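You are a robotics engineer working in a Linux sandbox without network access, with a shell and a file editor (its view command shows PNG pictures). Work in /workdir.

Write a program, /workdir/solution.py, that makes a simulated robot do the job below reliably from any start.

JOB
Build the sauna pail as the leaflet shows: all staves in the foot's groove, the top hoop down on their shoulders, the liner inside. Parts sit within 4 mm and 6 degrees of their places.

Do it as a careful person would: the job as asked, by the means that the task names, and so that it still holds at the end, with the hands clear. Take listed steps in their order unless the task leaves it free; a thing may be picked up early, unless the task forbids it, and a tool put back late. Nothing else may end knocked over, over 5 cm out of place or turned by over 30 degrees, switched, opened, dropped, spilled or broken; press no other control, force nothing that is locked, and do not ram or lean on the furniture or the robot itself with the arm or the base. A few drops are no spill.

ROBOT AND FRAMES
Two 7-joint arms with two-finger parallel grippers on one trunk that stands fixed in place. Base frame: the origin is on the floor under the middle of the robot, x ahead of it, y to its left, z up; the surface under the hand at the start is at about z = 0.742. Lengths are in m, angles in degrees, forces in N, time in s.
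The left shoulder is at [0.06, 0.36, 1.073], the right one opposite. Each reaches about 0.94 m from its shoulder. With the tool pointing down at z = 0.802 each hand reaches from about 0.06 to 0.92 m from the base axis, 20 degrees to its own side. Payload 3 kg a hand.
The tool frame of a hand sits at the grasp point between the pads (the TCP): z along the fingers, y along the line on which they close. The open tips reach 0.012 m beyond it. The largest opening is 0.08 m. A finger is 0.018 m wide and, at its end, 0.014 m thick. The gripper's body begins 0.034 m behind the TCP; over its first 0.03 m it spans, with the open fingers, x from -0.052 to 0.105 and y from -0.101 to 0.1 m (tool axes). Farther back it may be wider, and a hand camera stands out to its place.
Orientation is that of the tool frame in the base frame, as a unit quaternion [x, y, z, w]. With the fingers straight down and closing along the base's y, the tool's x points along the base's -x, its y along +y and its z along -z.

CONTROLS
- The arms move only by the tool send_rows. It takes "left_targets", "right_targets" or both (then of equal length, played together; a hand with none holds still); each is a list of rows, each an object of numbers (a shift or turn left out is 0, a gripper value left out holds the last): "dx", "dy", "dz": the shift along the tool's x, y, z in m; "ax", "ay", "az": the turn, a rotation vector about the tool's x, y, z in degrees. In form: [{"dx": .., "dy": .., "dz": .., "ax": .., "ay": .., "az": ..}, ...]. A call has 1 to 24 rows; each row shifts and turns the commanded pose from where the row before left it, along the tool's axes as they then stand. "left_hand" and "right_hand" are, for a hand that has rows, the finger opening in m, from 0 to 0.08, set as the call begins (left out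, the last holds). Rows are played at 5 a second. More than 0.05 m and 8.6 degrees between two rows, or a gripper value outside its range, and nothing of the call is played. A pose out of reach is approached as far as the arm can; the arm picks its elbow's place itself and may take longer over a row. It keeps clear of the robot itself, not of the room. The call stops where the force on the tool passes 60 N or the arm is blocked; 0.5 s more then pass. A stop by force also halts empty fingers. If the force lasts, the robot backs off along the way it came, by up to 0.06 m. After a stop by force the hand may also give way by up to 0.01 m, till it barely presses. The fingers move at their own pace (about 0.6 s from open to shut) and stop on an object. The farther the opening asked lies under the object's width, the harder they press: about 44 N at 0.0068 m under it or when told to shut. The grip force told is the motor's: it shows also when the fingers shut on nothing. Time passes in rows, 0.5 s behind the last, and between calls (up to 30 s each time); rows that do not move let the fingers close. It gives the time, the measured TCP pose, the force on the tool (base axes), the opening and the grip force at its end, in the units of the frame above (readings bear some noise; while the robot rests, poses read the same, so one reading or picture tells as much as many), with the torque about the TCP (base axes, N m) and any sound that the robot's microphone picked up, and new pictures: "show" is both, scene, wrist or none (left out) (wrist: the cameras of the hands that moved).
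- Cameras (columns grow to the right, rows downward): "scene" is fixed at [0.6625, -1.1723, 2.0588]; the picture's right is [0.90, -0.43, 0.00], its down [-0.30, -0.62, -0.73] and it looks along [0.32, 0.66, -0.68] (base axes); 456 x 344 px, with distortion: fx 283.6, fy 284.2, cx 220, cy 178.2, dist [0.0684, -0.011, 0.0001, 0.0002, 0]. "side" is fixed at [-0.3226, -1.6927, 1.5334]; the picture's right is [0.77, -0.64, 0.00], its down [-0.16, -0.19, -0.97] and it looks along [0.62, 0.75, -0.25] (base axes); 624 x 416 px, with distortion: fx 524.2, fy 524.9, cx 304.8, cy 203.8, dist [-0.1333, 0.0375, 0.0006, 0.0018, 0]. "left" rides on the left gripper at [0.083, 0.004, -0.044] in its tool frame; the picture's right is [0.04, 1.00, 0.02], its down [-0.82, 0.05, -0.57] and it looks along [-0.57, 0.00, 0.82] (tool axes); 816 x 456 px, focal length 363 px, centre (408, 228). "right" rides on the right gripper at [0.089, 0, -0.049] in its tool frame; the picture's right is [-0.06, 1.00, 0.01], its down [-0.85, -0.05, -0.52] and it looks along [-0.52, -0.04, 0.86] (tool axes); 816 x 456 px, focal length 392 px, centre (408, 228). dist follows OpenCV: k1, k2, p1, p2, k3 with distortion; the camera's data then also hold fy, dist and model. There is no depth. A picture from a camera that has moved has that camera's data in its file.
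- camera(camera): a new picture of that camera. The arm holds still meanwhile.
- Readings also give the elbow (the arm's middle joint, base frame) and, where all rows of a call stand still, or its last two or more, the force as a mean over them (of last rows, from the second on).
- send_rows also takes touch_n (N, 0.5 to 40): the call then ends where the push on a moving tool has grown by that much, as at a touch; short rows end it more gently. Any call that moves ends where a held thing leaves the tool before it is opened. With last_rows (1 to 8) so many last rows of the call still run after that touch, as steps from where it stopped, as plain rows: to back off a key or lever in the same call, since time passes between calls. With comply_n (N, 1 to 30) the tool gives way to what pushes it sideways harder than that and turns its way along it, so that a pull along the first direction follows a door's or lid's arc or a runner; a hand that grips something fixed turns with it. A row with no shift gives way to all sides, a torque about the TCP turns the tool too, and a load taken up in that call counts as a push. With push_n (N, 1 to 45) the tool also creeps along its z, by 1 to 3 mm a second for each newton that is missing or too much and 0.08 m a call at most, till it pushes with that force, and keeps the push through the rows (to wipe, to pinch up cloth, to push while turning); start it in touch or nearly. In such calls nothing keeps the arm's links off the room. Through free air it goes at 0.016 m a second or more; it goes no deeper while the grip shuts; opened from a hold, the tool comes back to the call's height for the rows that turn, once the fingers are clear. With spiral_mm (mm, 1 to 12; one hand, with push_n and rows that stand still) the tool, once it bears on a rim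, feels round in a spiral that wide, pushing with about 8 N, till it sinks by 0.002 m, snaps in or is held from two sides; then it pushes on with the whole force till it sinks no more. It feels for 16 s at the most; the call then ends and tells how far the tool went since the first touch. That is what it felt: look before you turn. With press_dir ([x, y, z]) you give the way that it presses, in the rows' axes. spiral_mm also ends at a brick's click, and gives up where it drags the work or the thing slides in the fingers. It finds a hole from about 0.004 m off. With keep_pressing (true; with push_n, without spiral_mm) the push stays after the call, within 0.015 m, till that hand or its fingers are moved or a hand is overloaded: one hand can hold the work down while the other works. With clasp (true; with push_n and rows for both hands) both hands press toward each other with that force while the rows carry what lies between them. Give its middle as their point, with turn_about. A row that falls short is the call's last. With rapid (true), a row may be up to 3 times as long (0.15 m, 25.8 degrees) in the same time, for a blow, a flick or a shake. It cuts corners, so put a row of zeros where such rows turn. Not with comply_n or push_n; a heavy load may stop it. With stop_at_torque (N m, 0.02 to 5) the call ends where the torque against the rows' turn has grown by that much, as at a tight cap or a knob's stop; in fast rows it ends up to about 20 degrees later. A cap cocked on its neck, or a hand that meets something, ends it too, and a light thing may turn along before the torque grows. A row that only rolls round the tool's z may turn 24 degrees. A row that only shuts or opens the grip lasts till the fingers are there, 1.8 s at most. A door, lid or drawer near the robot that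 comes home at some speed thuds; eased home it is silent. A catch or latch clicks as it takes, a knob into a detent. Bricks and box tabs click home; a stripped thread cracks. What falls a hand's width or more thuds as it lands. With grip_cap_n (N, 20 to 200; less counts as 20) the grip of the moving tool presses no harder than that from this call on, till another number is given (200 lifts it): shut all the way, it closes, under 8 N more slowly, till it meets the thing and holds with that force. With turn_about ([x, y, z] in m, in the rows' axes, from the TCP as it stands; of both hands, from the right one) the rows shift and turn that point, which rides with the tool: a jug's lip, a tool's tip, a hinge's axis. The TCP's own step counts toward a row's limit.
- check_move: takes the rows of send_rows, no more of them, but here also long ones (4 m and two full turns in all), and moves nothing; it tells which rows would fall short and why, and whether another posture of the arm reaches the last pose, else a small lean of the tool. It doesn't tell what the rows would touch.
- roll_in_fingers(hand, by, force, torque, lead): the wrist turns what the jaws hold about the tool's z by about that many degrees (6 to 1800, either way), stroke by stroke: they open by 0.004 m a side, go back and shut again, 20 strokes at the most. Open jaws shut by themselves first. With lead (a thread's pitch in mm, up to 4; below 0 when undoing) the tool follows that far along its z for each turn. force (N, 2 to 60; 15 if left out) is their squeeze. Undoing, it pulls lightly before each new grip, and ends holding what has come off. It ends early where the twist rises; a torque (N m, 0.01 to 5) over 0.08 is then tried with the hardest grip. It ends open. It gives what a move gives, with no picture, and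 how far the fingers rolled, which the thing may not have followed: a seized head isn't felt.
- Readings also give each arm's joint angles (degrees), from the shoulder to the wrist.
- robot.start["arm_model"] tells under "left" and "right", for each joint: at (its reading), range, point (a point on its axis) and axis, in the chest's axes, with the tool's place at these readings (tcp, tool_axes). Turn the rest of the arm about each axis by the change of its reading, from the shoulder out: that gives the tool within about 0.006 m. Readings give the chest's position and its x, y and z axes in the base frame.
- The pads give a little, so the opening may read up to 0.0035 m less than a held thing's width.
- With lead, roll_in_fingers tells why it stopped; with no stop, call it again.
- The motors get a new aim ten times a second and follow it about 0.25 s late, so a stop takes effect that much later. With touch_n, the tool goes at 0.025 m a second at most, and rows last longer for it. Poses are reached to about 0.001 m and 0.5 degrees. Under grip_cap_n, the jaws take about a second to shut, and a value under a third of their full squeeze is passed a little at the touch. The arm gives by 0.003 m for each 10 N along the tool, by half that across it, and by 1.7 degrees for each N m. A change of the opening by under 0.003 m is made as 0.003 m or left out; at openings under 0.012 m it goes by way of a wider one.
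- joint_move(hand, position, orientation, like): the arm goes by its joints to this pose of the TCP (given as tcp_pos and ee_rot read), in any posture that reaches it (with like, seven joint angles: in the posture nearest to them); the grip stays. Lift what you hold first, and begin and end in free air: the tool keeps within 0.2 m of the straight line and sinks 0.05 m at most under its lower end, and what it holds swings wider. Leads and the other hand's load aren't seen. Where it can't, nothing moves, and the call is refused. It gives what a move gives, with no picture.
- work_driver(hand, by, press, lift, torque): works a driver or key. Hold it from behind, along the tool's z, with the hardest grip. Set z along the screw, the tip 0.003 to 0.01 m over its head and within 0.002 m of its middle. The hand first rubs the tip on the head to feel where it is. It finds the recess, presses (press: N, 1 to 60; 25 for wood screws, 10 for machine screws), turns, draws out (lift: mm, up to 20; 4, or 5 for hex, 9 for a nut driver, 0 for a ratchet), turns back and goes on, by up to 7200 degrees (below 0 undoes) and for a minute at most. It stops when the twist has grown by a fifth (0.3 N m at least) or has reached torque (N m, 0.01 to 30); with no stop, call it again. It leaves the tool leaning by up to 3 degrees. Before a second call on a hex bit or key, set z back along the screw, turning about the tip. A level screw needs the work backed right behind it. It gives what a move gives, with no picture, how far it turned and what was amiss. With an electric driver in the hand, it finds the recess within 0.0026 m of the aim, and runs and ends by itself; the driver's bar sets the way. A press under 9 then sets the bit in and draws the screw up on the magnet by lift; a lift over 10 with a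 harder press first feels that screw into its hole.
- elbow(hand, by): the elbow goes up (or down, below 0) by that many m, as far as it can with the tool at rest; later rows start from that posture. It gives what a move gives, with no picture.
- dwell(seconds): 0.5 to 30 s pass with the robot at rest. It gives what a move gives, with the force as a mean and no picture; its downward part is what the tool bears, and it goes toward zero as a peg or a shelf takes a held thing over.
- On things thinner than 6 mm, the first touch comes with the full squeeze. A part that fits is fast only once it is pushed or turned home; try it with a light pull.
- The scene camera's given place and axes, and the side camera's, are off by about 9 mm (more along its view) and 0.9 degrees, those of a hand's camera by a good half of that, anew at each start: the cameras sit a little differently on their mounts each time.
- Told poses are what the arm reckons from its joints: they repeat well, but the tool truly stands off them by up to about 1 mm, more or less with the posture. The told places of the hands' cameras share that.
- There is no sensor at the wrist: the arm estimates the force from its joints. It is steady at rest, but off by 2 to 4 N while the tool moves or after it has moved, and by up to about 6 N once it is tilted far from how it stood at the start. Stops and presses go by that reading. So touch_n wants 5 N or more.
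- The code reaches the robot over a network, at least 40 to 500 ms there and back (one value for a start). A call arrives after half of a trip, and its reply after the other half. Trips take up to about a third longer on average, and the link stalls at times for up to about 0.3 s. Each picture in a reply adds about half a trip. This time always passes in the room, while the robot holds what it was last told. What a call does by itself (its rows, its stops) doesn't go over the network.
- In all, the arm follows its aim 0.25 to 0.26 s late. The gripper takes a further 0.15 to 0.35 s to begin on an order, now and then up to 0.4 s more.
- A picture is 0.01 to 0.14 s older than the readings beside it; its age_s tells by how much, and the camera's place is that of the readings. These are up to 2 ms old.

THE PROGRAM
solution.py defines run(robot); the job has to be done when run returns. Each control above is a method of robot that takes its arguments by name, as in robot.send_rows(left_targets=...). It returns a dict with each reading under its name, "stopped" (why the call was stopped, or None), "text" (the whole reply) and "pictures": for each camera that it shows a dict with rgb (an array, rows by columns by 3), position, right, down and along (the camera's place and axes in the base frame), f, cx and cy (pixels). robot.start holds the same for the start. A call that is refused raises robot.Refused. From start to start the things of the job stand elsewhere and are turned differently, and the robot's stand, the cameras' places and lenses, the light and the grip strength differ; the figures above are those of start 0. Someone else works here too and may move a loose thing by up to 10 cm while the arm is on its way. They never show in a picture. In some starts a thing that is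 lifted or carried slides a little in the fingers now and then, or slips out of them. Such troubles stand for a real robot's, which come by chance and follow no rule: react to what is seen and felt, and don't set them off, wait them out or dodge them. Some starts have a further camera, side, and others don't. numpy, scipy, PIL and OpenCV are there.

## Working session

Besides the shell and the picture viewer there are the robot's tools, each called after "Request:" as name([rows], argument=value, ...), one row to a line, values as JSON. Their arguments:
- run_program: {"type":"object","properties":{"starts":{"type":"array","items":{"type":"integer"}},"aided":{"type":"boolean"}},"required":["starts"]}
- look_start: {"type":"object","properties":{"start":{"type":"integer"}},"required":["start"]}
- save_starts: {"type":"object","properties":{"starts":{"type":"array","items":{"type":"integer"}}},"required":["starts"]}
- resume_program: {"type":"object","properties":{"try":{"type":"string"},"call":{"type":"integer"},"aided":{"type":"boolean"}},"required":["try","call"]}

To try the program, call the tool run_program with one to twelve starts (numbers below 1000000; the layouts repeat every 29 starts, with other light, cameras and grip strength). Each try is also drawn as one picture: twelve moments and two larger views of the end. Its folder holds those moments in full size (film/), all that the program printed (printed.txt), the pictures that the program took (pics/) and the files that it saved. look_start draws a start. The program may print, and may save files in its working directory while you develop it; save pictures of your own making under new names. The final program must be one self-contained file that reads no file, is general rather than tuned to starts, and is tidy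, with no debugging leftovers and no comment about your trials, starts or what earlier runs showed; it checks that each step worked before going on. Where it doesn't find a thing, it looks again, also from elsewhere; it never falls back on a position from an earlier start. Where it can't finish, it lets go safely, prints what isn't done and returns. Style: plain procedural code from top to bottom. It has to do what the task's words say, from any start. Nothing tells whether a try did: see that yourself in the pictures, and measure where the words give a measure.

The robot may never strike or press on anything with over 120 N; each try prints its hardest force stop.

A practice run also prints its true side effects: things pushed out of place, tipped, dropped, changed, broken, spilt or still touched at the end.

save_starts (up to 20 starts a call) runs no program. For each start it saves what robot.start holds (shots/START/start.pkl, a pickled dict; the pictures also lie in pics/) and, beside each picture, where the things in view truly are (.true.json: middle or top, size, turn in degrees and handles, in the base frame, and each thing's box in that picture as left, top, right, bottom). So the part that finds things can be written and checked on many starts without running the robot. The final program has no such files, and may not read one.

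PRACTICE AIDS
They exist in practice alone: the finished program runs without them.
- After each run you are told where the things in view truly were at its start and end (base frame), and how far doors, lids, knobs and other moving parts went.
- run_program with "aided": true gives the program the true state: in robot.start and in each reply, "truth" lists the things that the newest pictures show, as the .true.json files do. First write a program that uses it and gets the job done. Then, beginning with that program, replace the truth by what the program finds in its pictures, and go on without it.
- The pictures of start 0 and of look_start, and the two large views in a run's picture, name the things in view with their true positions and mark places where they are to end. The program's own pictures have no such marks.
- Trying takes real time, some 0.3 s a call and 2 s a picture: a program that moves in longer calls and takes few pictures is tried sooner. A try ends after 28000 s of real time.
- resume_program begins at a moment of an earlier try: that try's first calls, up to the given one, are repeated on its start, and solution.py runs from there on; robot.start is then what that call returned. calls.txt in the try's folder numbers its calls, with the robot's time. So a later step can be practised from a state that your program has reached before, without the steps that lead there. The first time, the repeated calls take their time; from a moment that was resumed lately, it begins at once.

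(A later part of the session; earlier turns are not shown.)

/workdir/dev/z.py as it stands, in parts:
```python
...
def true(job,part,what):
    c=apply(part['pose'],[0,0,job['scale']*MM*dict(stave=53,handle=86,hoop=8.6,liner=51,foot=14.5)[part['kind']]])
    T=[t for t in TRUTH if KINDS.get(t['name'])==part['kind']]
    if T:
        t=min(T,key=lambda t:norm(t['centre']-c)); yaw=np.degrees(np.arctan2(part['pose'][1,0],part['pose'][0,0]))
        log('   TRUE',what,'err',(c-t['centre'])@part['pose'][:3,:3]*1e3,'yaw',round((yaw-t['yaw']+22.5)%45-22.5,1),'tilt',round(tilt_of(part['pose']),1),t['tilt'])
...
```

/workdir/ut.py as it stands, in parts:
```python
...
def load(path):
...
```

View /workdir/runs/025_start36/film.png

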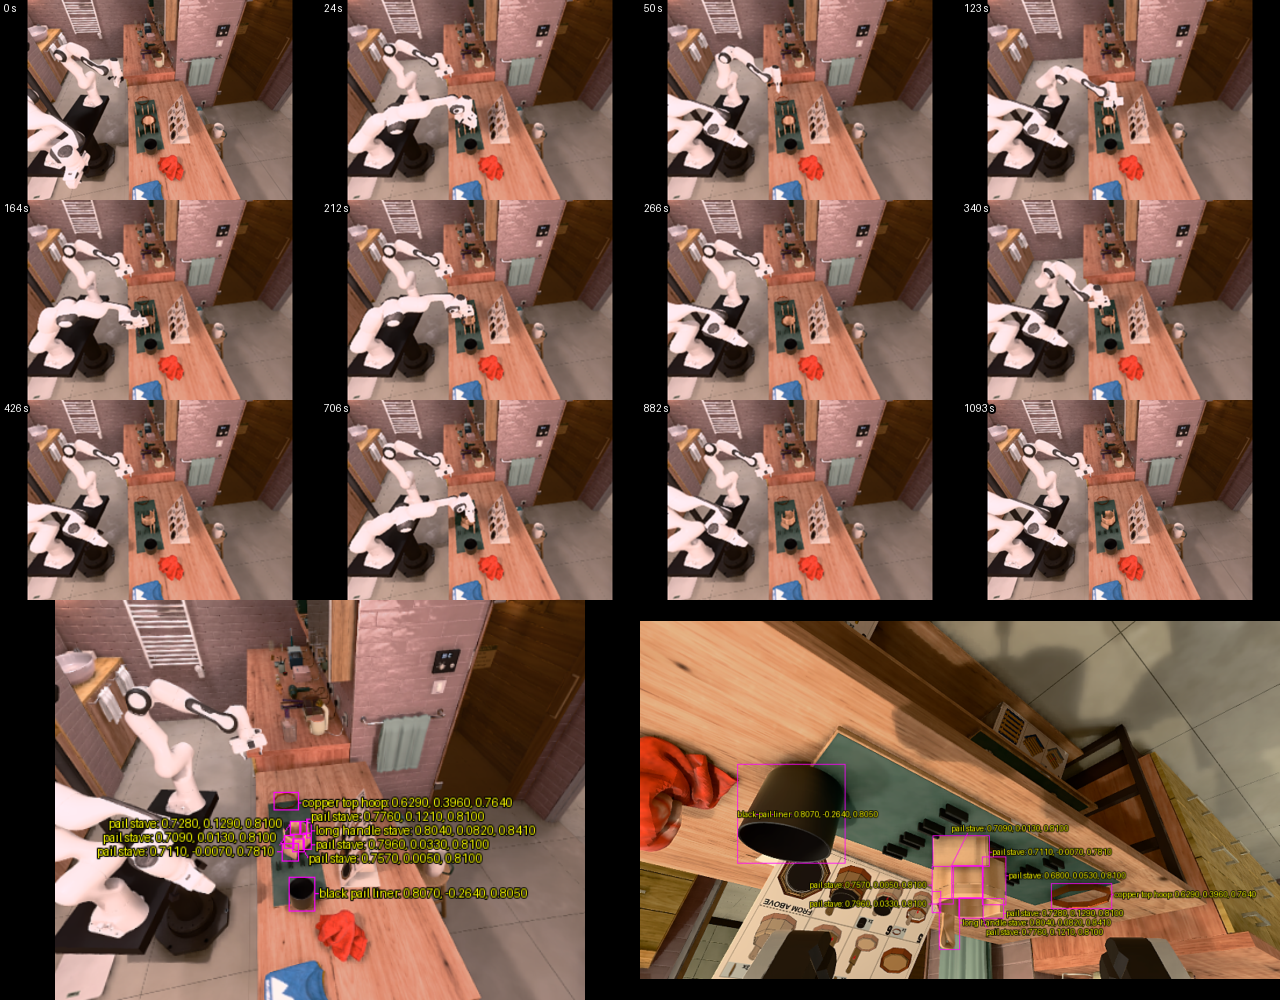

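View /workdir/runs/025_start42/film.png

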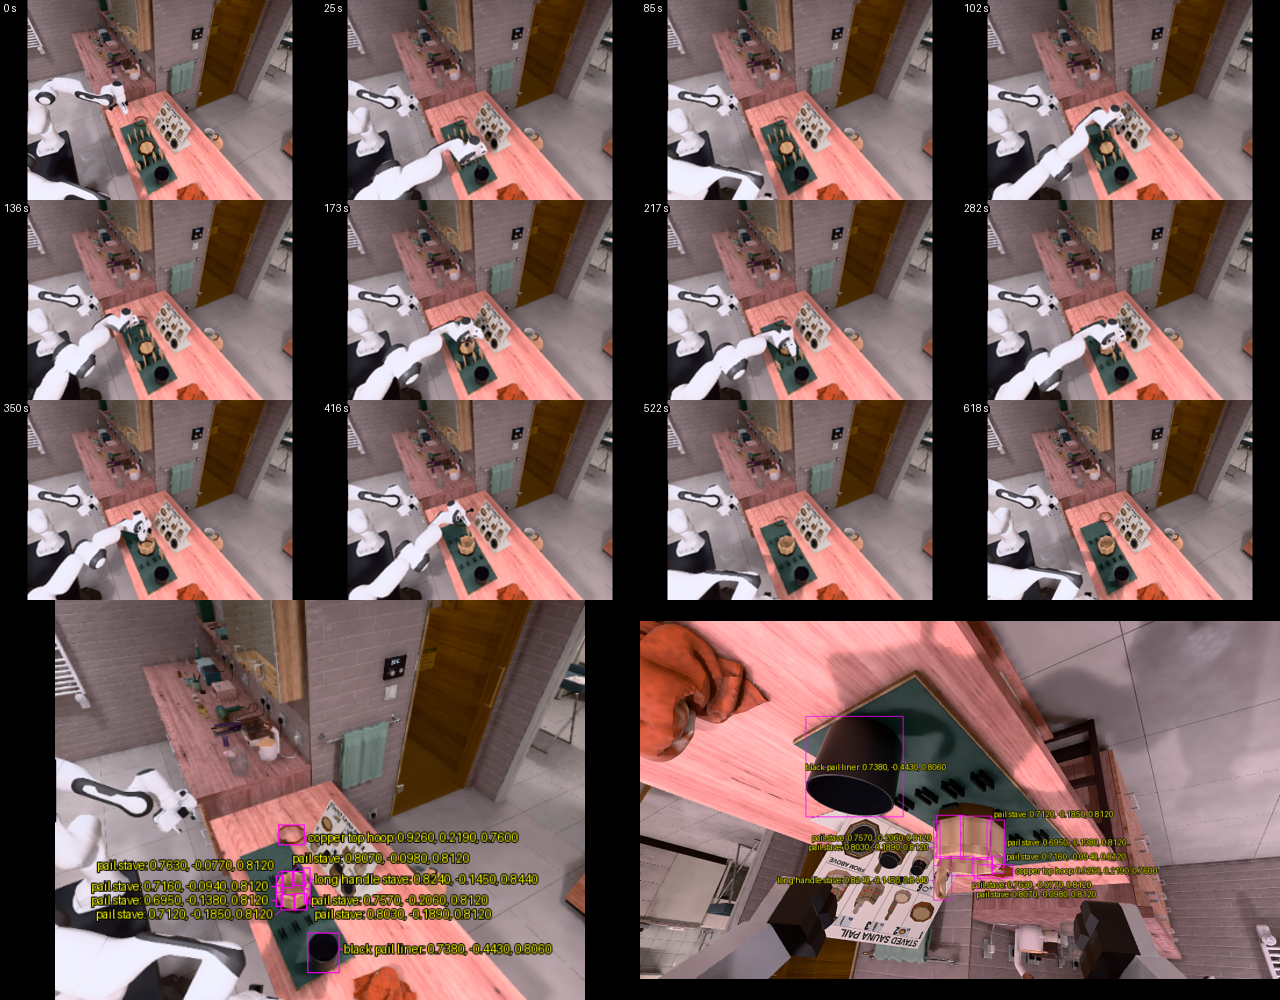

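```bash
cd /workdir; cat dev/z.py; cat sv.py; cat rs.py; cat rp.py; cat ut.py; cat mk.sh lg.sh lg2.sh
```

```text
import pickle,traceback,time,copy
np.set_printoptions(suppress=True,linewidth=200,precision=2,legacy='1.25')
class Trouble(Exception): pass
JOB=[];REC=[];TRUTH=[];STATES=[];LINES=[]
KINDS={'long handle stave':'handle','pail stave':'stave','copper top hoop':'hoop','black pail liner':'liner','pail foot':'foot'}
def vec(P): v=to_vector(P); return np.r_[v[:3]*1e3,np.degrees(v[3:])]
def log(*a): LINES.append(f'[{len(REC)}] '+' '.join(map(str,a)))
def true(job,part,what):
    c=apply(part['pose'],[0,0,job['scale']*MM*dict(stave=53,handle=86,hoop=8.6,liner=51,foot=14.5)[part['kind']]])
    T=[t for t in TRUTH if KINDS.get(t['name'])==part['kind']]
    if T:
        t=min(T,key=lambda t:norm(t['centre']-c)); yaw=np.degrees(np.arctan2(part['pose'][1,0],part['pose'][0,0]))
        log('   TRUE',what,'err',(c-t['centre'])@part['pose'][:3,:3]*1e3,'yaw',round((yaw-t['yaw']+22.5)%45-22.5,1),'tilt',round(tilt_of(part['pose']),1),t['tilt'])
def mis(*a): o,h,g=misfit(*a); return np.array([norm(o[:2])*1e3,o[2]*1e3,h*1e3,g]).round(1)
def mark(job,kind,slot,plan):
    STATES.append((len(REC),copy.deepcopy({k:v for k,v in job.items() if k not in('robot','reply')})))
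    if plan: log('=====',kind,slot,plan['grip']['hand'],'w',round(plan['grip']['width']*1e3),'cost',round(plan['cost'],1),'stop' if on_board(job,plan['goal']) else '',vec(inv(job['board'])@plan['part']['pose'])[[0,1,5]].round(),tool_numbers(plan['grip']['hand'],plan['part']['pose']@plan['grip']['pose']),tool_numbers(plan['grip']['hand'],plan['goal']@plan['grip']['pose']))
    else: log('=====',kind)
    if plan and 'offer' in plan: g=plan['first grip']; log('  HANDOVER',g['name'],plan['grip']['name'],tool_numbers(g['hand'],plan['part']['pose']@g['pose']),tool_numbers(g['hand'],plan['offer']@g['pose']),tool_numbers(plan['grip']['hand'],plan['offer']@plan['grip']['pose']))
LIMIT=[900,4000]; T0=time.time(); CPU=[0]
class Spy:
    def __init__(s,r): s.r=r; s.start=r.start; s.Refused=r.Refused
    def __getattr__(s,name):
        def call(**k):
            if LIMIT[0] and (len(REC)>LIMIT[0] or time.time()-T0>LIMIT[1]): LIMIT[0]=0; raise Trouble
            if time.process_time()-CPU[0]>60: log('SLOW',round(time.process_time()-CPU[0]))
            r=getattr(s.r,name)(**k); CPU[0]=time.process_time()
            REC.append((name,k,{**r,'pictures':{c:{a:b for a,b in p.items() if a!='rgb'} for c,p in r.get('pictures',{}).items()}}))
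            if name=='camera': TRUTH.extend(r.get('truth',[]))
            elif name!='check_move':
                TRUTH.clear(); h=k.get('hand') or ('left' if 'left_targets' in k else 'right')
                if r['stopped'] or 'ound' in r['text']: log('  stop',h[0],r['time_s'],(r['stopped'] or '')[:110].replace('the force on the tool changed by as much as was asked; the commanded pose now','touch'),r[h+'_wrist_force'],r[h+'_gripper_width'],[l for l in r['text'].split('\n') if 'ound' in l] or '')
            return r
        return call
_move=move
def move(job,hand,goals,*a,**k):
    ok=_move(job,hand,goals,*a,**k)
    if not ok and not job['reply']['stopped']: log('  SHORT',hand,vec(inv(goals[-1])@job['tool'][hand]),job['reply'][hand+'_joint angles'],np.array(spare_reach(hand,goals[-1])))
    return ok
_run=run
RESUME=None
_find_kit=find_kit
def find_kit(job):
    if not RESUME: return _find_kit(job)
    import base64,zlib
    job.update(pickle.loads(zlib.decompress(base64.b85decode(RESUME))),held=None); note_reply(job,job['robot'].start); return True
def run(robot):
    spy=Spy(robot)
    try: _run(spy)
    except Trouble:
        log('TROUBLE'); job=JOB[0]
        for h in HANDS: snap(job,h)
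        spy.camera(camera='scene')
    except Exception: log('CRASH',traceback.format_exc())
    pickle.dump((robot.start,REC,STATES),open('rec.pkl','wb'))
    open('log.txt','w').write('\n'.join(LINES)+'\n')
# python3 sv.py RUN a b [scale]: calls a..b and their pictures
from rp import *
R=Run(sys.argv[1]); z=float(sys.argv[2]); ims=[]
for rng in sys.argv[3:]:
  a,b=(list(map(int,rng.split('-')))*2)[:2]
  for i in range(a,min(b+1,len(R.rec))):
    n,k,r=R.rec[i]
    if n=='camera':
        im=cv2.resize(R.rgb(i)[...,::-1],(int(816*z),int(456*z)),interpolation=cv2.INTER_AREA); cv2.putText(im,f"{i}{k['camera'][0]}",(4,18),0,.6,(0,255,255),2); ims.append(im)
    elif n!='dwell':
        h=k.get('hand') or ('left' if 'left_targets' in k else 'right')
        print(i,n[:5],h[0],[(len(y) if isinstance(y,list) else round(y,3) if isinstance(y,float) else y) for x,y in k.items()],r[h+'_tcp_pos'],r[h+'_gripper_width'],r[h+'_grip_force'],r[h+'_wrist_force'],(r['stopped'] or '')[:50])
if ims: grid(ims,min(len(ims),2 if z>.55 else 3))
# python3 rs.py RUN CALL [extra.py]: builds solution.py that resumes with the marked state at that call
from rp import *
import base64,zlib
R=Run(sys.argv[1]); n=int(sys.argv[2]); j=[j for m,j in R.states if m==n][-1]
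open('/tmp/resume.py','w').write('RESUME=%r\n'%base64.b85encode(zlib.compress(pickle.dumps(j)))+(open(sys.argv[3]).read() if sys.argv[3:] else ''))
os.system('sh mk.sh /tmp/resume.py')
from ut import *
def log(*a): print(*a)
def true(*a): pass
def mark(*a): pass
import ut
ut.log=log; ut.true=true; ut.mark=mark; ut.JOB=[]
np.set_printoptions(legacy='1.25')
class Run:
    """recorded try: .view(i,job) gives the view of call index i (0-based), .job(i) the last marked state before it"""
    def __init__(s,d):
        s.d=d=glob.glob(f'/workdir/runs/{d}')[0]; s.start,s.rec,s.states=pickle.load(open(d+'/rec.pkl','rb'))
        fs=sorted((f for f in glob.glob(d+'/pics/*.png') if '/000_' not in f),key=lambda f:int(f.split('/')[-1].split('_')[0]))
        s.cams=[i for i,r in enumerate(s.rec) if r[0]=='camera']; s.files=dict(zip(s.cams,fs[-len(s.cams):]))
    def job(s,i): 
        import copy
        return copy.deepcopy(([j for n,j in s.states if n<=i] or [s.states[0][1]])[-1])
    def rgb(s,i): return cv2.imread(s.files[i])[...,::-1].copy()
    def view(s,i,job):
        j=i
        while j>=0 and s.rec[j][0] in('camera','check_move'): j-=1
        note_reply(job,s.rec[j][2] if j>=0 else s.start)
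        c=s.rec[i][1]['camera']; rgb=s.rgb(i); v=make_view(job,c,{**s.rec[i][2]['pictures'][c],'rgb':rgb}); v['rgb']=rgb; v['i']=i; v['age']=s.rec[i][2]['pictures'][c].get('age_s')
        return v
    def truth(s,idx):
        T=[]
        for i in idx:
            for t in s.rec[i][2].get('truth',[]):
                if t['name'] in KIND and not any(b['name']==t['name'] and norm(np.subtract(b['centre'],t['centre']))<.003 for b in T): T.append(t)
        return [dict(kind=KIND[t['name']],pose=tp(t),t=t) for t in T]
    def fresh(s):
        job=dict(tool={},mount={},error={h:np.eye(4) for h in HANDS},fingers={h:np.eye(4) for h in HANDS},aim={h:np.eye(4) for h in HANDS},random=np.random.default_rng(0),scale=1.0); note_reply(job,s.start)
        job['board']=find_board(job,[make_view(job,c,p) for c,p in s.start['pictures'].items()]); return job
import os,pickle,sys,time
os.environ['OMP_NUM_THREADS']='1';os.environ['OPENBLAS_NUM_THREADS']='1'
import glob
for _f in sorted(glob.glob('/workdir/dev/p[0-9]*.py')): exec(compile(open(_f).read(),_f,'exec'))
np.set_printoptions(suppress=True,linewidth=200,precision=2)
KIND={'long handle stave':'handle','pail stave':'stave','copper top hoop':'hoop','black pail liner':'liner','pail foot':'foot'}
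def tp(t): return shift(t['centre'][0],t['centre'][1],t['foot_top_z'][0])@turn('z',t['yaw'])
def vec(P): v=to_vector(P); return np.r_[v[:3]*1e3,np.degrees(v[3:])]
def load(path):
    L=pickle.load(open(path,'rb'))
    job=dict(tool={},mount={},error={h:np.eye(4) for h in HANDS},fingers={h:np.eye(4) for h in HANDS},aim={h:np.eye(4) for h in HANDS},random=np.random.default_rng(0),scale=1.0)
    V=[];T=[]
    for e in L:
        job['reply']=e['reply']; job['tool']=e['tool']
        v=make_view(job,e['camera'],e['picture']); v['rgb']=e['picture']['rgb']; V.append(v)
        for t in e['reply'].get('truth',[]):
            if not any(b['name']==t['name'] and b.get('centre')==t.get('centre') for b in T): T.append(t)
    k=[t['size'][0]/.732 for t in T if 'board' in t['name']] or [t['size'][2]/.172 for t in T if 'long' in t['name']]
    return job,V,[dict(kind=KIND[t['name']],pose=tp(t),t=t) for t in T if t['name'] in KIND],k[0]
def draw(job,view,things,scenery=(),z=2,crop=None):
    im=cv2.resize(np.ascontiguousarray(view['rgb'][...,::-1]),None,fx=z,fy=z,interpolation=cv2.INTER_CUBIC)
    for t in things:
        e,o=edges_in_view(job,view,t,[*things,*scenery])
        px=project(job,view,apply(t['pose'],job['scale']*e[:,0]))[0]
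        for p,q in zip(px,o): cv2.circle(im,tuple(np.round(((p+.5)*z-.5)*16).astype(int)),14,(255,255,0) if q else (255,0,255),-1,cv2.LINE_AA,4)
    if crop is not None:
        c=(project(job,view,crop[0])[0]*z).astype(int); w,h=crop[1:]
        im=cv2.getRectSubPix(im,(w,h),(float(c[0]),float(c[1])))
    return im
def grid(ims,n=2,name='m.png'):
    ims=list(ims)
    while len(ims)%n: ims.append(ims[0]*0)
    cv2.imwrite(name,np.vstack([np.hstack(ims[i:i+n]) for i in range(0,len(ims),n)]))
cd /workdir; cat dev/p1.py dev/p2.py dev/p3.py dev/p4.py dev/p45.py dev/p5.py dev/p6.py dev/p7.py $(ls dev/p8.py dev/p9.py 2>/dev/null) dev/z.py $1 > solution.py; python3 -c "import solution"
for d in "$@"; do echo "#### $d"; grep -v -E 'cand|views|TRUE|check|held 0\.[6-9]|stop .* touch|depth \(0, 0\) -?[01]\.|rest 0\.[6-9]|foot|pads|target .{1,3}0\.[7-9]|scale|== press|\] inspect|^chest' runs/$d/log.txt | sed -E 's/  +/ /g; s/\[ /[/g; s/(===== .* cost [0-9.]+ [a-z]* ?\[[^]]*\]).*/\1/' | awk '/misfit/{sub(/^\[[0-9]+\] misfit/," ->"); printf "%s",$0; next} {printf "\n%s",substr($0,1,190)} END{print ""}'; done
for d in "$@"; do echo "## $d"; awk '/TIPPING/{f=1} f' runs/$d/log.txt | grep -E "TIPPING|FAILED|LOST|SEARCHED|DRAG|PUT DOWN|SHORT|REFUSED|HANDOVER|ound|UNWIND|60 N|passed|blocked|SLOW|TROUBLE|CRASH|OPEN" | sed -E "s/  +/ /g; s/\[ /[/g; s/array//g; s/\{'stave': (.), 'hoop': (.), 'liner': (.)\}/\1\2\3/; s/\.,//g; s/(LOST [a-z]+ [^ ]+ [^ ]+).*/\1/; s/(HANDOVER .*\)) .*/\1/; s/(SHORT [^]]*\]).*/\1/; s/SEARCHED \[[^]]*\]/SEARCHED/" | cut -c1-130; done
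```

```bash
cd /workdir && cat > pv.py <<'EOF'
# python3 pv.py RUN zoom a-b ...: pictures of a try without a record
import sys,glob,cv2,numpy as np
z=float(sys.argv[2]); ims=[]
fs={int(f.split('/')[-1].split('_')[0]):f for f in glob.glob(f'runs/{sys.argv[1]}/pics/*.png')}
for rng in sys.argv[3:]:
    only=rng[-1] if rng[-1] in 'lr' else ''
    a,b=(list(map(int,rng.rstrip('lr').split('-')))*2)[:2]
    for i in range(a,b+1):
        if i in fs and fs[i].split('_')[-1].startswith(only):
            im=cv2.resize(cv2.imread(fs[i]),(int(816*z),int(456*z)),interpolation=cv2.INTER_AREA); cv2.putText(im,f"{i}{fs[i].split('_')[-1][0]}",(4,16),0,.5,(0,255,255),2); ims.append(im)
n=min(len(ims),max(1,int(1650/(816*z))))
while len(ims)%n: ims.append(ims[0]*0)
cv2.imwrite('m.png',np.vstack([np.hstack(ims[i:i+n]) for i in range(0,len(ims),n)]))
EOF
ls runs/025_start36/pics/*.png | sed -E 's/.*\/0*([0-9]+)_(.).*/\1\2/' | tr '\n' ' '; echo; ls runs/025_start42/pics/*.png | sed -E 's/.*\/0*([0-9]+)_(.).*/\1\2/' | tr '\n' ' '; echo; awk '{t=$2; if (t-p>12) print $0, "gap", t-p; p=t}' runs/025_start36/calls.txt | tr '\n' ';'
```

```text
0l 0r 0s 0s 5r 9r 12r 16r 20r 23r 30l 34l 37l 41l 45l 48l 52l 55l 64r 65l 70r 71l 82r 83l 88r 91r 99r 100l 105r 106l 115r 116l 120r 123r 130r 131l 136r 137l 146r 147l 152l 155l 162r 163l 167r 168l 177r 178l 182l 185l 193r 194l 198r 199l 208r 209l 212l 216l 222r 223l 228r 229l 237r 238l 243r 246r 253r 254l 258r 261r 264r 267r 272l 275l 278l 281l 286r 289r 292r 295r 301l 304l 307l 310l 315r 318r 321r 324r 328r 331r 337r 338l 342r 343l 352r 353l 358l 361l 367r 368l 373r 374l 382r 383l 386l 389l 392l 395l 400r 403r 406r 409r 415l 418l 421l 424l 429r 432r 436r 439r 445l 448l 451l 454l 458l 461l 464l 467l 470l 473l 476l 479l 
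0l 0r 0s 0s 5r 8r 12r 15r 19r 22r 29l 32l 36l 39l 43l 46l 51r 55r 62r 63l 69r 70l 80r 81l 85r 88r 95r 96l 101r 102l 112r 113l 117r 120r 127r 128l 133r 134l 143r 144l 148r 151r 158r 159l 163r 164l 173r 174l 178r 181r 187r 188l 193r 194l 203r 204l 207r 210r 218r 219l 224r 225l 233r 234l 238r 241r 247r 248l 253r 254l 262r 263l 267r 270r 276r 277l 282r 283l 291r 292l 295r 299r 305r 306l 310r 311l 320r 321l 324r 327r 330r 333r 338l 341l 346l 349l 352l 355l 360r 363r 366r 369r 372r 376r 379r 382r 385r 388r 391r 394r 
40 92.3 s send_rows gap 31.9;68 155.5 s send_rows gap 16.6;233 498.4 s send_rows gap 33;246 549.7 s send_rows gap 34.9;259 601.3 s send_rows gap 32.7;273 653.6 s send_rows gap 34.8;286 706.5 s send_rows gap 33.4;367 881.8 s send_rows gap 32.9;381 934.8 s send_rows gap 34.9;395 985.9 s elbow gap 31.8;409 1040.2 s send_rows gap 34.4;421 1070.6 s send_rows gap 16;
```

```bash
cd /workdir && python3 pv.py 025_start36 0.5 237-267r 254 328-331r 395 && cp m.png m1.png && python3 pv.py 025_start42 0.5 338-355
```

```text
(no output)
```

View /workdir/m1.png

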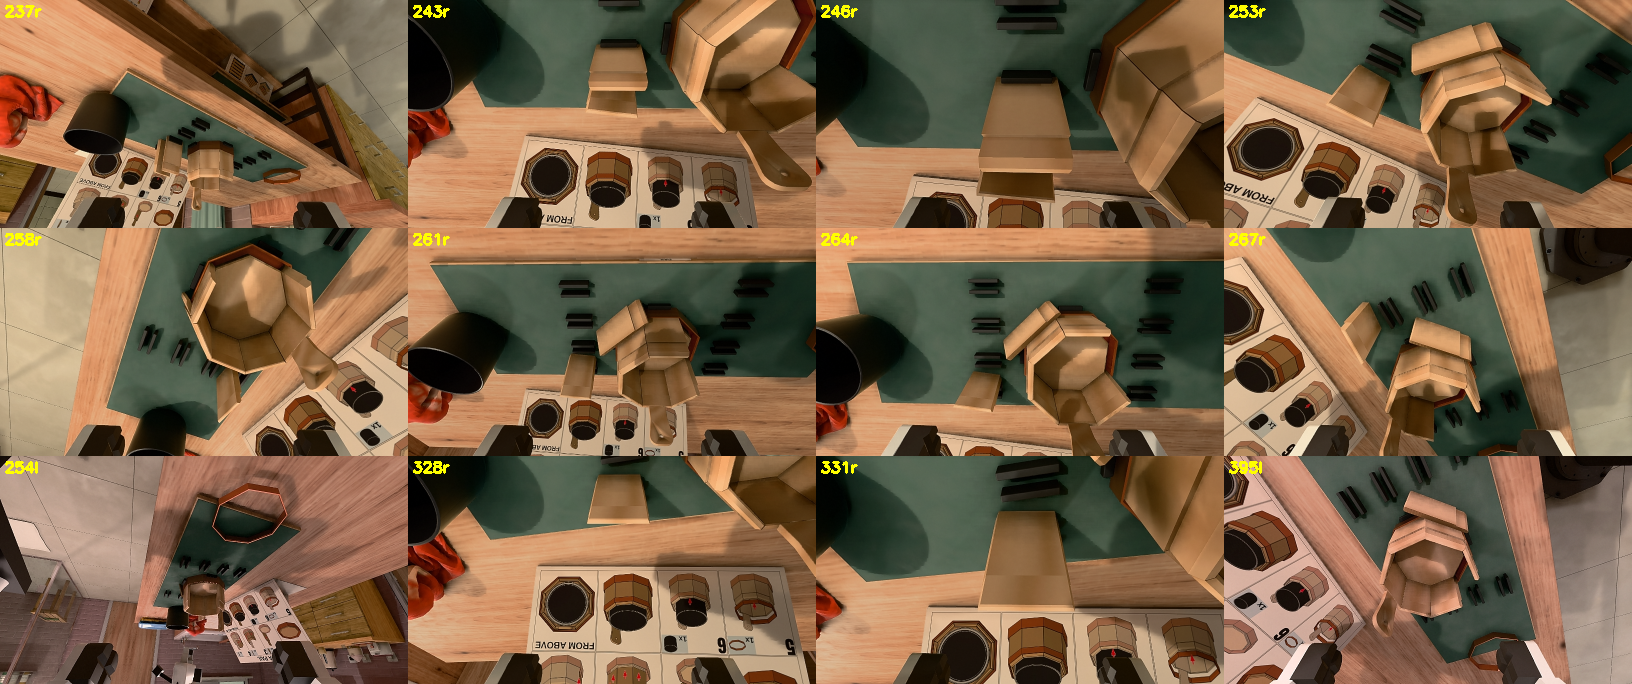

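View /workdir/m.png

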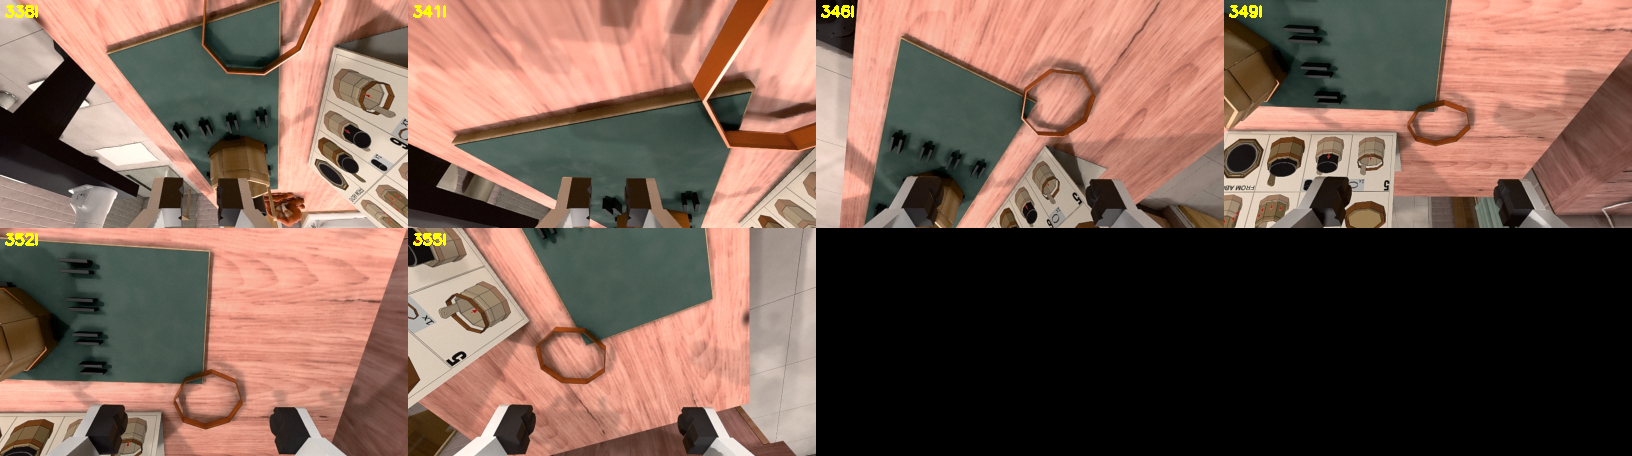

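```bash
cd /workdir; printf 'LIMIT[0]=340\n' > /tmp/lim.py; sh mk.sh /tmp/lim.py; for d in runs/01[6789]_* runs/02[0-3]_*; do [ -f $d/log.txt ] && echo "$(basename $d): $(grep -E 'LOST|FAILED' $d/log.txt | head -3 | sed -E 's/(LOST [a-z]+).*/\1/' | tr '\n' ' ')"; done | grep -v ': $'
```

```text
016_start17: [422] LOST liner [422] FAILED False 
016_start9: [216] FAILED False [222] LOST stave 
017_start0: [386] FAILED True 
017_start13: [368] LOST liner [368] FAILED False 
017_start14: [276] FAILED False [280] LOST hoop [376] LOST liner 
017_start15: [298] LOST liner 
017_start16: [404] LOST liner 
017_start3: [276] FAILED False [282] LOST hoop [301] FAILED False 
017_start7: [159] FAILED False [202] LOST stave [202] FAILED False 
020_start29: [47] LOST handle [47] FAILED False [68] LOST handle 
020_start32: [58] FAILED True 
020_start33: [53] FAILED False [57] LOST handle [71] LOST stave 
020_start35: [52] FAILED False [56] LOST handle 
020_start37: [108] FAILED False [114] LOST stave 
020_start43: [58] FAILED True 
020_start45: [273] FAILED False [279] LOST stave [296] LOST stave 
021_start29: [52] FAILED False [56] LOST handle 
021_start40: [189] FAILED False [195] LOST stave [321] LOST stave 
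021_start45: [273] FAILED False [279] LOST stave [295] LOST stave 
022_start29: [78] FAILED True [91] LOST stave [106] LOST stave 
022_start30: [293] LOST stave [293] FAILED False 
022_start46: [77] FAILED False [83] LOST stave [109] LOST stave 
022_start47: [49] FAILED False [53] LOST handle [68] FAILED False 
023_start29: [48] FAILED False [199] FAILED False [205] LOST stave 
023_start46: [474] FAILED False [478] LOST liner 
```

Request:
run_program(starts=[36,42], aided=true)

```text
start 36: the program ran to its end; ended at 686 s after 344 calls; force stops 0; side effects: pl hoop is still touched; picture: runs/026_start36/film.png
truly, at the start (base frame, m): long handle stave middle [0.584, 0.184, 0.838], turned -78.0 degrees; pail stave middle [0.664, 0.186, 0.806], turned 103.0 degrees; pail stave middle [0.784, -0.061, 0.806], turned -77.0 degrees; pail stave middle [0.725, -0.075, 0.806], turned 103.0 degrees; pail stave middle [0.671, -0.111, 0.806], turned 103.0 degrees; pail stave middle [0.818, -0.059, 0.806], turned 95.0 degrees; pail stave middle [0.783, 0.214, 0.806], turned 103.0 degrees; pail stave middle [0.724, 0.2, 0.806], turned -77.0 degrees; copper top hoop middle [0.629, 0.396, 0.764], turned -156.0 degrees; black pail liner middle [0.807, -0.264, 0.805], turned -95.0 degrees
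truly, at the end (base frame, m): long handle stave middle [0.805, 0.081, 0.841], turned 103.0 degrees; pail stave middle [0.777, 0.12, 0.81], turned 148.0 degrees; pail stave middle [0.728, 0.129, 0.81], turned -167.0 degrees; pail stave middle [0.757, 0.005, 0.81], turned 13.0 degrees; pail stave middle [0.797, 0.034, 0.81], turned 58.0 degrees; pail stave middle [0.688, 0.101, 0.81], turned -122.0 degrees; pail stave middle [0.68, 0.052, 0.81], turned -77.0 degrees; pail stave middle [0.709, 0.013, 0.81], turned -32.0 degrees; copper top hoop middle [0.754, 0.07, 0.969], turned -77.0 degrees; black pail liner middle [0.807, -0.264, 0.805], turned -95.0 degrees; pail foot middle [0.742, 0.067, 0.769], turned -77.0 degrees; pail work board middle [0.724, 0.063, 0.758], turned -77.0 degrees; pail leaflet middle [1.057, 0.03, 0.877], turned -84.0 degrees

start 42: the program ran to its end; ended at 590 s after 344 calls; force stops 0; side effects: none; picture: runs/026_start42/film.png
truly, at the start (base frame, m): long handle stave middle [0.716, -0.004, 0.84], turned 87.0 degrees; pail stave middle [0.84, -0.01, 0.808], turned 87.0 degrees; pail stave middle [0.765, -0.278, 0.808], turned -93.0 degrees; pail stave middle [0.68, -0.264, 0.808], turned 78.0 degrees; pail stave middle [0.618, -0.27, 0.808], turned 106.0 degrees; pail stave middle [0.655, -0.001, 0.808], turned 87.0 degrees; pail stave middle [0.827, -0.281, 0.808], turned 87.0 degrees; pail stave middle [0.778, -0.007, 0.808], turned -93.0 degrees; copper top hoop middle [0.855, 0.19, 0.762], turned -68.0 degrees; black pail liner middle [0.738, -0.443, 0.806], turned -73.0 degrees; pail foot middle [0.759, -0.142, 0.771], turned -93.0 degrees; pail work board middle [0.741, -0.141, 0.76], turned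 -93.0 degrees; folded blue t-shirt middle [0.647, -0.842, 0.777], turned -91.0 degrees
truly, at the end (base frame, m): long handle stave middle [0.824, -0.144, 0.844], turned 87.0 degrees; pail stave middle [0.717, -0.094, 0.812], turned -138.0 degrees; pail stave middle [0.695, -0.138, 0.812], turned -92.0 degrees; pail stave middle [0.757, -0.206, 0.812], turned -3.0 degrees; pail stave middle [0.712, -0.185, 0.812], turned -48.0 degrees; pail stave middle [0.803, -0.189, 0.812], turned 42.0 degrees; pail stave middle [0.763, -0.077, 0.812], turned 177.0 degrees; pail stave middle [0.807, -0.098, 0.812], turned 132.0 degrees; copper top hoop middle [0.931, 0.235, 0.76], turned -75.0 degrees; black pail liner middle [0.738, -0.443, 0.806], turned -73.0 degrees; pail foot middle [0.76, -0.141, 0.771], turned -93.0 degrees; folded blue t-shirt middle [0.647, -0.842, 0.777], turned -91.0 degrees; pail work board middle [0.741, -0.141, 0.76], turned -93.0 degrees
```

```bash
cd /workdir && sh lg.sh 026_start36 | cut -c1-170; sh lg.sh 026_start42 | tail -12 | cut -c1-170; sed -n 205,226p runs/025_start36/calls.txt | tr '\n' ';'; python3 - <<'EOF'
import glob,json,numpy as np,pickle
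rows={}
def add(key,T):
    L=[t for t in T if 'leaflet' in t['name']]; F=[t for t in T if t['name']=='pail foot']
    if L and F:
        a=np.radians(F[0]['yaw']); d=np.subtract(L[0]['centre'],F[0]['centre'])
        rows[key]=(np.round([d[0]*np.cos(a)+d[1]*np.sin(a),-d[0]*np.sin(a)+d[1]*np.cos(a)],3),L[0]['size'],L[0]['yaw']-F[0]['yaw'])
for s in range(19):
    T=[]
    for f in glob.glob(f'shots/{s}/pics/*.true.json'):
        j=json.load(open(f)); T+=j if isinstance(j,list) else j.get('things',j)
    add(s,T)
for d in glob.glob('runs/*/rec.pkl'):
    try:
        st,rec,_=pickle.load(open(d,'rb')); add(int(d.split('start')[1].split('/')[0]),[t for r in rec[:60] for t in r[2].get('truth',[])])
    except Exception as e: pass
for k in sorted(rows): print(k,rows[k])
EOF
```

```text
#### 026_start36

[19] elbow [-17.8, 47.9, 45.7, 76.1, -18.4, 66.2, -77.8]
[20] elbow [3.8, 39.2, 13.2, 76.7, 7.9, 64.6, -91.0]
[39] handle [0.71 0.26 0.25 0.24 0.24 0.24 0.22 0.17]
[39] handle [0.76 0.26 0.25 0.24 0.24 0.24 0.22 0.17]
[39] handle [0.78 0.26 0.25 0.25 0.24 0.24 0.22 0.17]
[39] ===== handle 0 left w 6 cost 2.5 [-151. -128. -1.] -> [0.6 -1. -1. 0.2]
[67] ===== stave 1 right w 7 cost 4.1 [157. -109. -180.] -> [0.6 -0.5 -0.5 0.2]
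[95] ===== stave 2 right w 9 cost 0.2 [134. -49. -180.] -> [0.5 -1.3 -1.2 0.2]
[122] ===== stave 3 left w 9 cost 0.0 [-134. 12. 0.] -> [0.7 0. 0.1 0.2]
[150] ===== stave 4 left w 9 cost 1.1 [-134. 73. -180.] -> [1.3 0.1 0.3 1.3]
[178] ===== stave 7 left w 7 cost 4.9 [-134. -49. 180.] -> [0.8 -0.8 -0.7 0.2]
[205] ===== stave 6 right w 55 cost 7.4 stop [134. 12. 0.] -> [0.3 0.2 0.3 0.4]
[233] ===== stave 6 left w 9 cost 0.0 [-58. -120. 90.] -> [0.4 -0.3 -0.2 0.2]
[262] ===== stave 5 right w 55 cost 7.8 stop [140. 45. 172.] -> [0.7 0.6 0.6 0.2]
[290] ===== stave 5 left w 9 cost 0.0 [-58. -119. 90.] -> [0.3 -0.4 -0.4 0.3]
[318] ===== inspect
[318] elbow [-21.4, 44.7, 58.6, 89.1, -39.4, 70.9, -77.6]
[319] elbow [-1.5, 32.2, 29.6, 90.7, -17.1, 63.5, -89.4]
[331] ===== hoop None left w 2 cost 0.0 [-347. -36. 11.]
[341] TROUBLE
[307] stop l 542.2 stopped in row 4 (left hand): the held thing left the tool; the commanded pose is now the measured one [-2.1, -0.6, -1.2] 0.0 
[307] FAILED False
[313] rest 0.46 [0.69 126. ] [0.22 129. ]
[313] LOST hoop [-346.27 82.98 157.2 -0.22 -7.66 11.01] -> [356.9 72.6 82.4 34.9]
[313] ===== search
[325] rest 0.25 [0.19 190. ] [0.31 198.5 ] [0.27 127. ] [0.23 187. ]
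[325] SEARCHED [-346.27 82.98] {'stave': 0, 'hoop': 0, 'liner': 0} []
[325] ===== hoop None left w 2 cost 1.9 [-340. 83. 25.]
[331] LOST hoop [-340.47 82.65 -4.16 -4.89 -3.94 25.01]
[331] FAILED True -> [351.3 -88.8 -80.5 21. ]
[333] ===== search
[341] TROUBLE
205 417.0 s camera;206 425.6 s send_rows;207 428.8 s send_rows;208 430.1 s dwell;209 430.4 s camera;210 432.7 s send_rows;211 433.9 s dwell;212 434.2 s camera;213 437.3 s send_rows;214 439.2 s send_rows;215 440.6 s send_rows;216 443.2 s send_rows;217 444.8 s send_rows;218 446.0 s dwell;219 446.3 s camera;220 446.7 s camera;221 451.4 s send_rows;222 452.7 s dwell;223 452.9 s camera;224 455.8 s send_rows;225 457.1 s dwell;226 457.3 s camera;1 (array([0.053, 0.268]), [0.42, 0.193, 0.265], -9.0)
2 (array([-0.068,  0.292]), [0.42, 0.193, 0.265], -16.0)
3 (array([0.042, 0.284]), [0.42, 0.193, 0.265], -4.0)
7 (array([0.107, 0.299]), [0.42, 0.193, 0.265], -7.0)
9 (array([0.071, 0.308]), [0.42, 0.193, 0.265], 5.0)
10 (array([0.082, 0.29 ]), [0.42, 0.193, 0.265], -13.0)
11 (array([-0.079,  0.317]), [0.42, 0.193, 0.265], -8.0)
12 (array([-0.087,  0.249]), [0.42, 0.193, 0.265], 2.0)
13 (array([-0.058,  0.291]), [0.42, 0.193, 0.265], 2.0)
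16 (array([-0.046,  0.285]), [0.42, 0.193, 0.265], -1.0)
17 (array([0.119, 0.283]), [0.42, 0.193, 0.265], 6.0)
29 (array([-0.122,  0.329]), [0.42, 0.193, 0.265], -5.0)
32 (array([0.043, 0.284]), [0.42, 0.193, 0.265], -4.0)
33 (array([0.085, 0.233]), [0.42, 0.193, 0.265], 1.0)
35 (array([0.14, 0.32]), [0.42, 0.193, 0.265], -9.0)
36 (array([0.107, 0.299]), [0.42, 0.193, 0.265], -7.0)
37 (array([-0.049,  0.289]), [0.42, 0.193, 0.265], 15.0)
40 (array([-0.08 ,  0.317]), [0.42, 0.193, 0.265], -8.0)
42 (array([-0.058,  0.291]), [0.42, 0.193, 0.265], 2.0)
43 (array([-0.06 ,  0.317]), [0.42, 0.193, 0.265], -6.0)
45 (array([-0.046,  0.285]), [0.42, 0.193, 0.265], -1.0)
46 (array([0.119, 0.283]), [0.42, 0.193, 0.265], 6.0)
47 (array([-0.071,  0.277]), [0.42, 0.193, 0.265], -3.0)
```

```bash
cd /workdir && awk -F'[][]' '$2>=205 && $2<=233 || $2>=262 && $2<=290' runs/026_start36/log.txt | sed -E 's/  +/ /g' | cut -c1-200; python3 sv.py 026_start36 0.5 211-222 268-277; grep -n "log(" dev/p7.py | cut -c1-200
```

```text
[205] views [-0.77 -0.56 0.51 -0.05 0.12 -0.07 0.8 89.5 ] [ 0.37 0.41 -0.18 -0.04 0.01 -0. 0.79 123. ] [-0.17 -0.05 0.08]
[205] rest 0.84 [ 0.71 34.5 ] [ 0.84 109.5 ]
[205] TRUE rest err [ 0.64 -0.54 -0.21] yaw 0.3 tilt 0.2 0
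[205] misfit [ 0.8 -0.8 -0.7 0.2]
[205] ===== stave 6 right w 55 cost 7.4 stop [134. 12. 0.] [ 0.78 -0.06 0.85 13.24 1.88 -7.87] [ 0.61 0.09 0.85 103.22 7.78 1.83]
[209] views [ 0.25 -0.07 -0.16 0.02 0.08 0.05 0.75 94.5 ] [-0.01 -0.15 -0.02]
[209] check st 0.81/96/0.1 st 0.73/52/0.0 li 0.74/54/0.1
[212] views [ 0.16 -0.16 -0.5 -0.01 0.09 0.06 0.8 49.5 ] [ 0.15 -0.17 0.09]
[212] check st 0.76/96/0.1 st 0.72/34/0.1 li 0.44/22/0.0
[212] target [ 0.81 192. ]
[212] TRUE before grasp err [-0.21 0.8 0.83] yaw 0.3 tilt 0.1 0
[219] views [-0.27 0.09 -0.42 0.02 0.15 0.02 0.76 76. ] [ 0.45 -0.06 -0.15 -0.12 0.01 -0.05 0.8 144.5 ] [ 0.19 -0.14 -0.01]
[219] held 0.87 [ 0.67 -0.36 0.06 0.34 0.04 0.03] [ 0.88 66. ] [ 0.82 95. ]
[219] TRUE held, seen err [-0.19 0.15 0.17] yaw 0.1 tilt 0.4 0
[224] views [-0.61 0.12 -0.07 0.02 0.17 0.01 0.76 25.5 ] [ 0.39 -0.13 -0.2 -0.13 0.01 -0.04 0.79 144.5 ] [-0.22 -0.21 0.05]
[224] held 0.84 [ 0.06 -0.04 0.03 -0.06 -0. 0.01] [ 0.89 66. ] [ 0.76 100. ]
[224] TRUE held, seen err [-0.03 0.38 0.82] yaw 0.1 tilt 0.2 0
[227] stop r 468.5 stopped in row 10 (right hand): touch [1.6, -1.0, 0.1] 0.053 
[227] depth (0, 0) 0.4
[233] views [-0.35 0.35 -0.56 0.03 0.19 -0.02 0.76 76. ] [ 0.54 -0.26 -0.17 -0.1 0.02 -0.04 0.79 144.5 ] [-0.03 -0.19 0.02]
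[233] rest 0.85 [ 0.86 106.5 ] [ 0.8 111. ]
[233] TRUE rest err [0.53 0.4 0.97] yaw 0.6 tilt 0.1 0
[233] misfit [0.3 0.2 0.3 0.4]
[233] ===== stave 6 left w 9 cost 0.0 [ -58. -120. 90.] [ 0.61 0.1 0.83 13.55 0.09 0.1 ] [ 0.73 0.13 0.84 -166.76 -0.01 0. ]
[262] views [-0.47 -0.44 0.43 -0.05 0.08 -0.05 0.82 90. ] [ 0.05 0.4 -0.12 -0.18 0.05 0.01 0.76 110. ] [-0.19 0.12 0.02]
[262] rest 0.84 [ 0.73 40.5 ] [ 0.85 85.5 ]
[262] TRUE rest err [-0.11 -0.66 0.31] yaw 0.3 tilt 0.2 0
[262] misfit [ 0.4 -0.3 -0.2 0.2]
[262] ===== stave 5 right w 55 cost 7.8 stop [140. 45. 172.] [ 0.82 -0.06 0.85 185.51 1.47 -15. ] [ 0.61 0.09 0.85 103.22 -14.61 -3.43]
[266] views [ 0.06 -0.18 0.03 0.03 0.05 -0.04 0.8 116.5 ] [0.05 0.1 0.02]
[266] check st 0.91/106/0.1 li 0.81/82/0.2
[269] views [ 0.01 -0.17 -0.31 0.07 0.05 -0.02 0.79 94.5 ] [0.04 0.08 0.05]
[269] check st 0.83/106/0.1 li 0.59/26/0.1
[269] target [ 0.89 213. ]
[269] TRUE before grasp err [ 0.06 -0.29 1.09] yaw 0.5 tilt 0.1 0
[276] views [ -0.31 -0.27 0.14 0.05 0.12 -0.03 0.73 138. ] [ 0.52 0.29 -0.71 -0.14 0. -0.04 0.81 123.5 ] [-0.14 -0.05 0.02]
[276] held 0.82 [ 0.21 0.13 0.15 -0.07 -0.16 -0.06] [ 0.86 66. ] [ 0.74 93. ]
[276] TRUE held, seen err [-0.04 0.06 0.37] yaw 0.2 tilt 0.3 0
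[281] views [-0.73 0.1 0.09 0.05 0.15 -0.03 0.72 80. ] [ 0.58 0.08 -0.67 -0.11 0.01 -0.04 0.79 119.5 ] [-0.09 -0.18 -0.03]
[281] held 0.85 [ 0.19 0.04 -0.12 0.01 -0.08 -0.02] [ 0.91 66. ] [ 0.77 99. ]
[281] TRUE held, seen err [-0.44 0.22 0.74] yaw 0.3 tilt 0.3 0
[284] stop r 581.3 stopped in row 10 (right hand): touch [0.2, -2.5, 1.0] 0.0527 
[284] depth (0, 0) 0.7
[290] views [ -0.5 0.05 -0.1 0.03 0.19 -0.05 0.69 138. ] [ 0.53 0.11 -0.55 -0.11 0.01 -0.06 0.8 119.5 ] [-0.22 -0.22 0.01]
[290] rest 0.85 [ 0.85 106.5 ] [ 0.81 111. ]
[290] TRUE rest err [-0.69 0.21 1.36] yaw 0.1 tilt 0.1 0
[290] misfit [0.7 0.6 0.6 0.2]
[290] ===== stave 5 left w 9 cost 0.0 [ -58. -119. 90.] [ 0.61 0.1 0.83 13.07 0.12 0.07] [ 0.69 0.1 0.84 -121.78 -0.01 0. ]
212 send_ r [9, 8] [0.782, -0.061, 0.8486] 0.0711 0.1 [1.5, -1.5, -0.5] 
213 send_ r [1, 0.0] [0.7821, -0.0611, 0.8488] 0.053 63.0 [1.4, -1.6, -0.4] 
214 send_ r [4] [0.7825, -0.0612, 0.8782] 0.053 63.4 [-0.1, -0.9, -0.9] 
215 send_ r [17] [0.6143, 0.0939, 0.9834] 0.053 62.8 [0.8, -2.1, -0.6] 
219 send_ r [2] [0.6145, 0.0949, 0.9534] 0.053 62.1 [0.0, 0.0, 1.0] 
220 send_ r [17, 8] [0.614, 0.0932, 0.8683] 0.053 63.1 [0.3, -1.5, 1.5] 
269 send_ r [10, 8] [0.8188, -0.0589, 0.8496] 0.0711 0.1 [0.5, -0.9, 0.8] 
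270 send_ r [1, 0.0] [0.8188, -0.059, 0.8499] 0.0527 63.2 [0.5, -1.1, 0.8] 
271 send_ r [3] [0.8183, -0.059, 0.8792] 0.0527 63.2 [0.1, -0.5, -2.3] 
272 send_ r [17] [0.6125, 0.0955, 0.9845] 0.0527 63.1 [-0.8, -0.1, -0.7] 
276 send_ r [2] [0.6132, 0.0953, 0.9546] 0.0527 62.9 [0.3, -1.6, 0.2] 
277 send_ r [18, 8] [0.6141, 0.0954, 0.8688] 0.0527 62.8 [-0.7, -0.7, 0.2] 
48:    log('target',np.array(support(job, views, part, others(job, part)))); true(job,part,'before grasp')
115:    log('held',round(quality,2),vec(inv(tool)@part['pose']@inv(part['hold'])),*[np.array(support(job,[v],part,others(job,part))) for v in views])
147:        log('centre',offset*1e3)
176:        log('depth',nudge,round((part["pose"][2, 3] - goal[2, 3])*1e3,1))
201:    log('PUT DOWN',vec(inv(job['board'])@place))
224:        log('FAILED',holding(job,grip['hand']))
273:    log('press',hand,force,offset*1e3,vec(inv(job['board'])@seated)[:3],tool_numbers(hand,seated)[3:],'end',(job['tool'][hand]-seated)[:3,3]*1e3,job['reply'][hand+'_wrist_force'])
302:        if part: log('inspect',step,np.array(support(job,views,part,others(job,part))),mis(job,part,nearest_seat(job,part,step[1]))); true(job,part,'inspect')
311:        log('misfit',mis(job,part,nearest_seat(job,part,slot)))
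318:        log('misfit',mis(job,plan['part'],plan['goal']))
323:            log('DRAG',height,plan['hand'],plan['way']@job['board'][:3,:3]*1e3,round(plan['cost'],1),tool_numbers(plan['hand'],plan['pose']))
364:    log('scale',job['scale'],[vec(inv(m['told'])@m['pose']) for m in job['mount'].values()])
367:    log('OPEN',open_steps(job))
```

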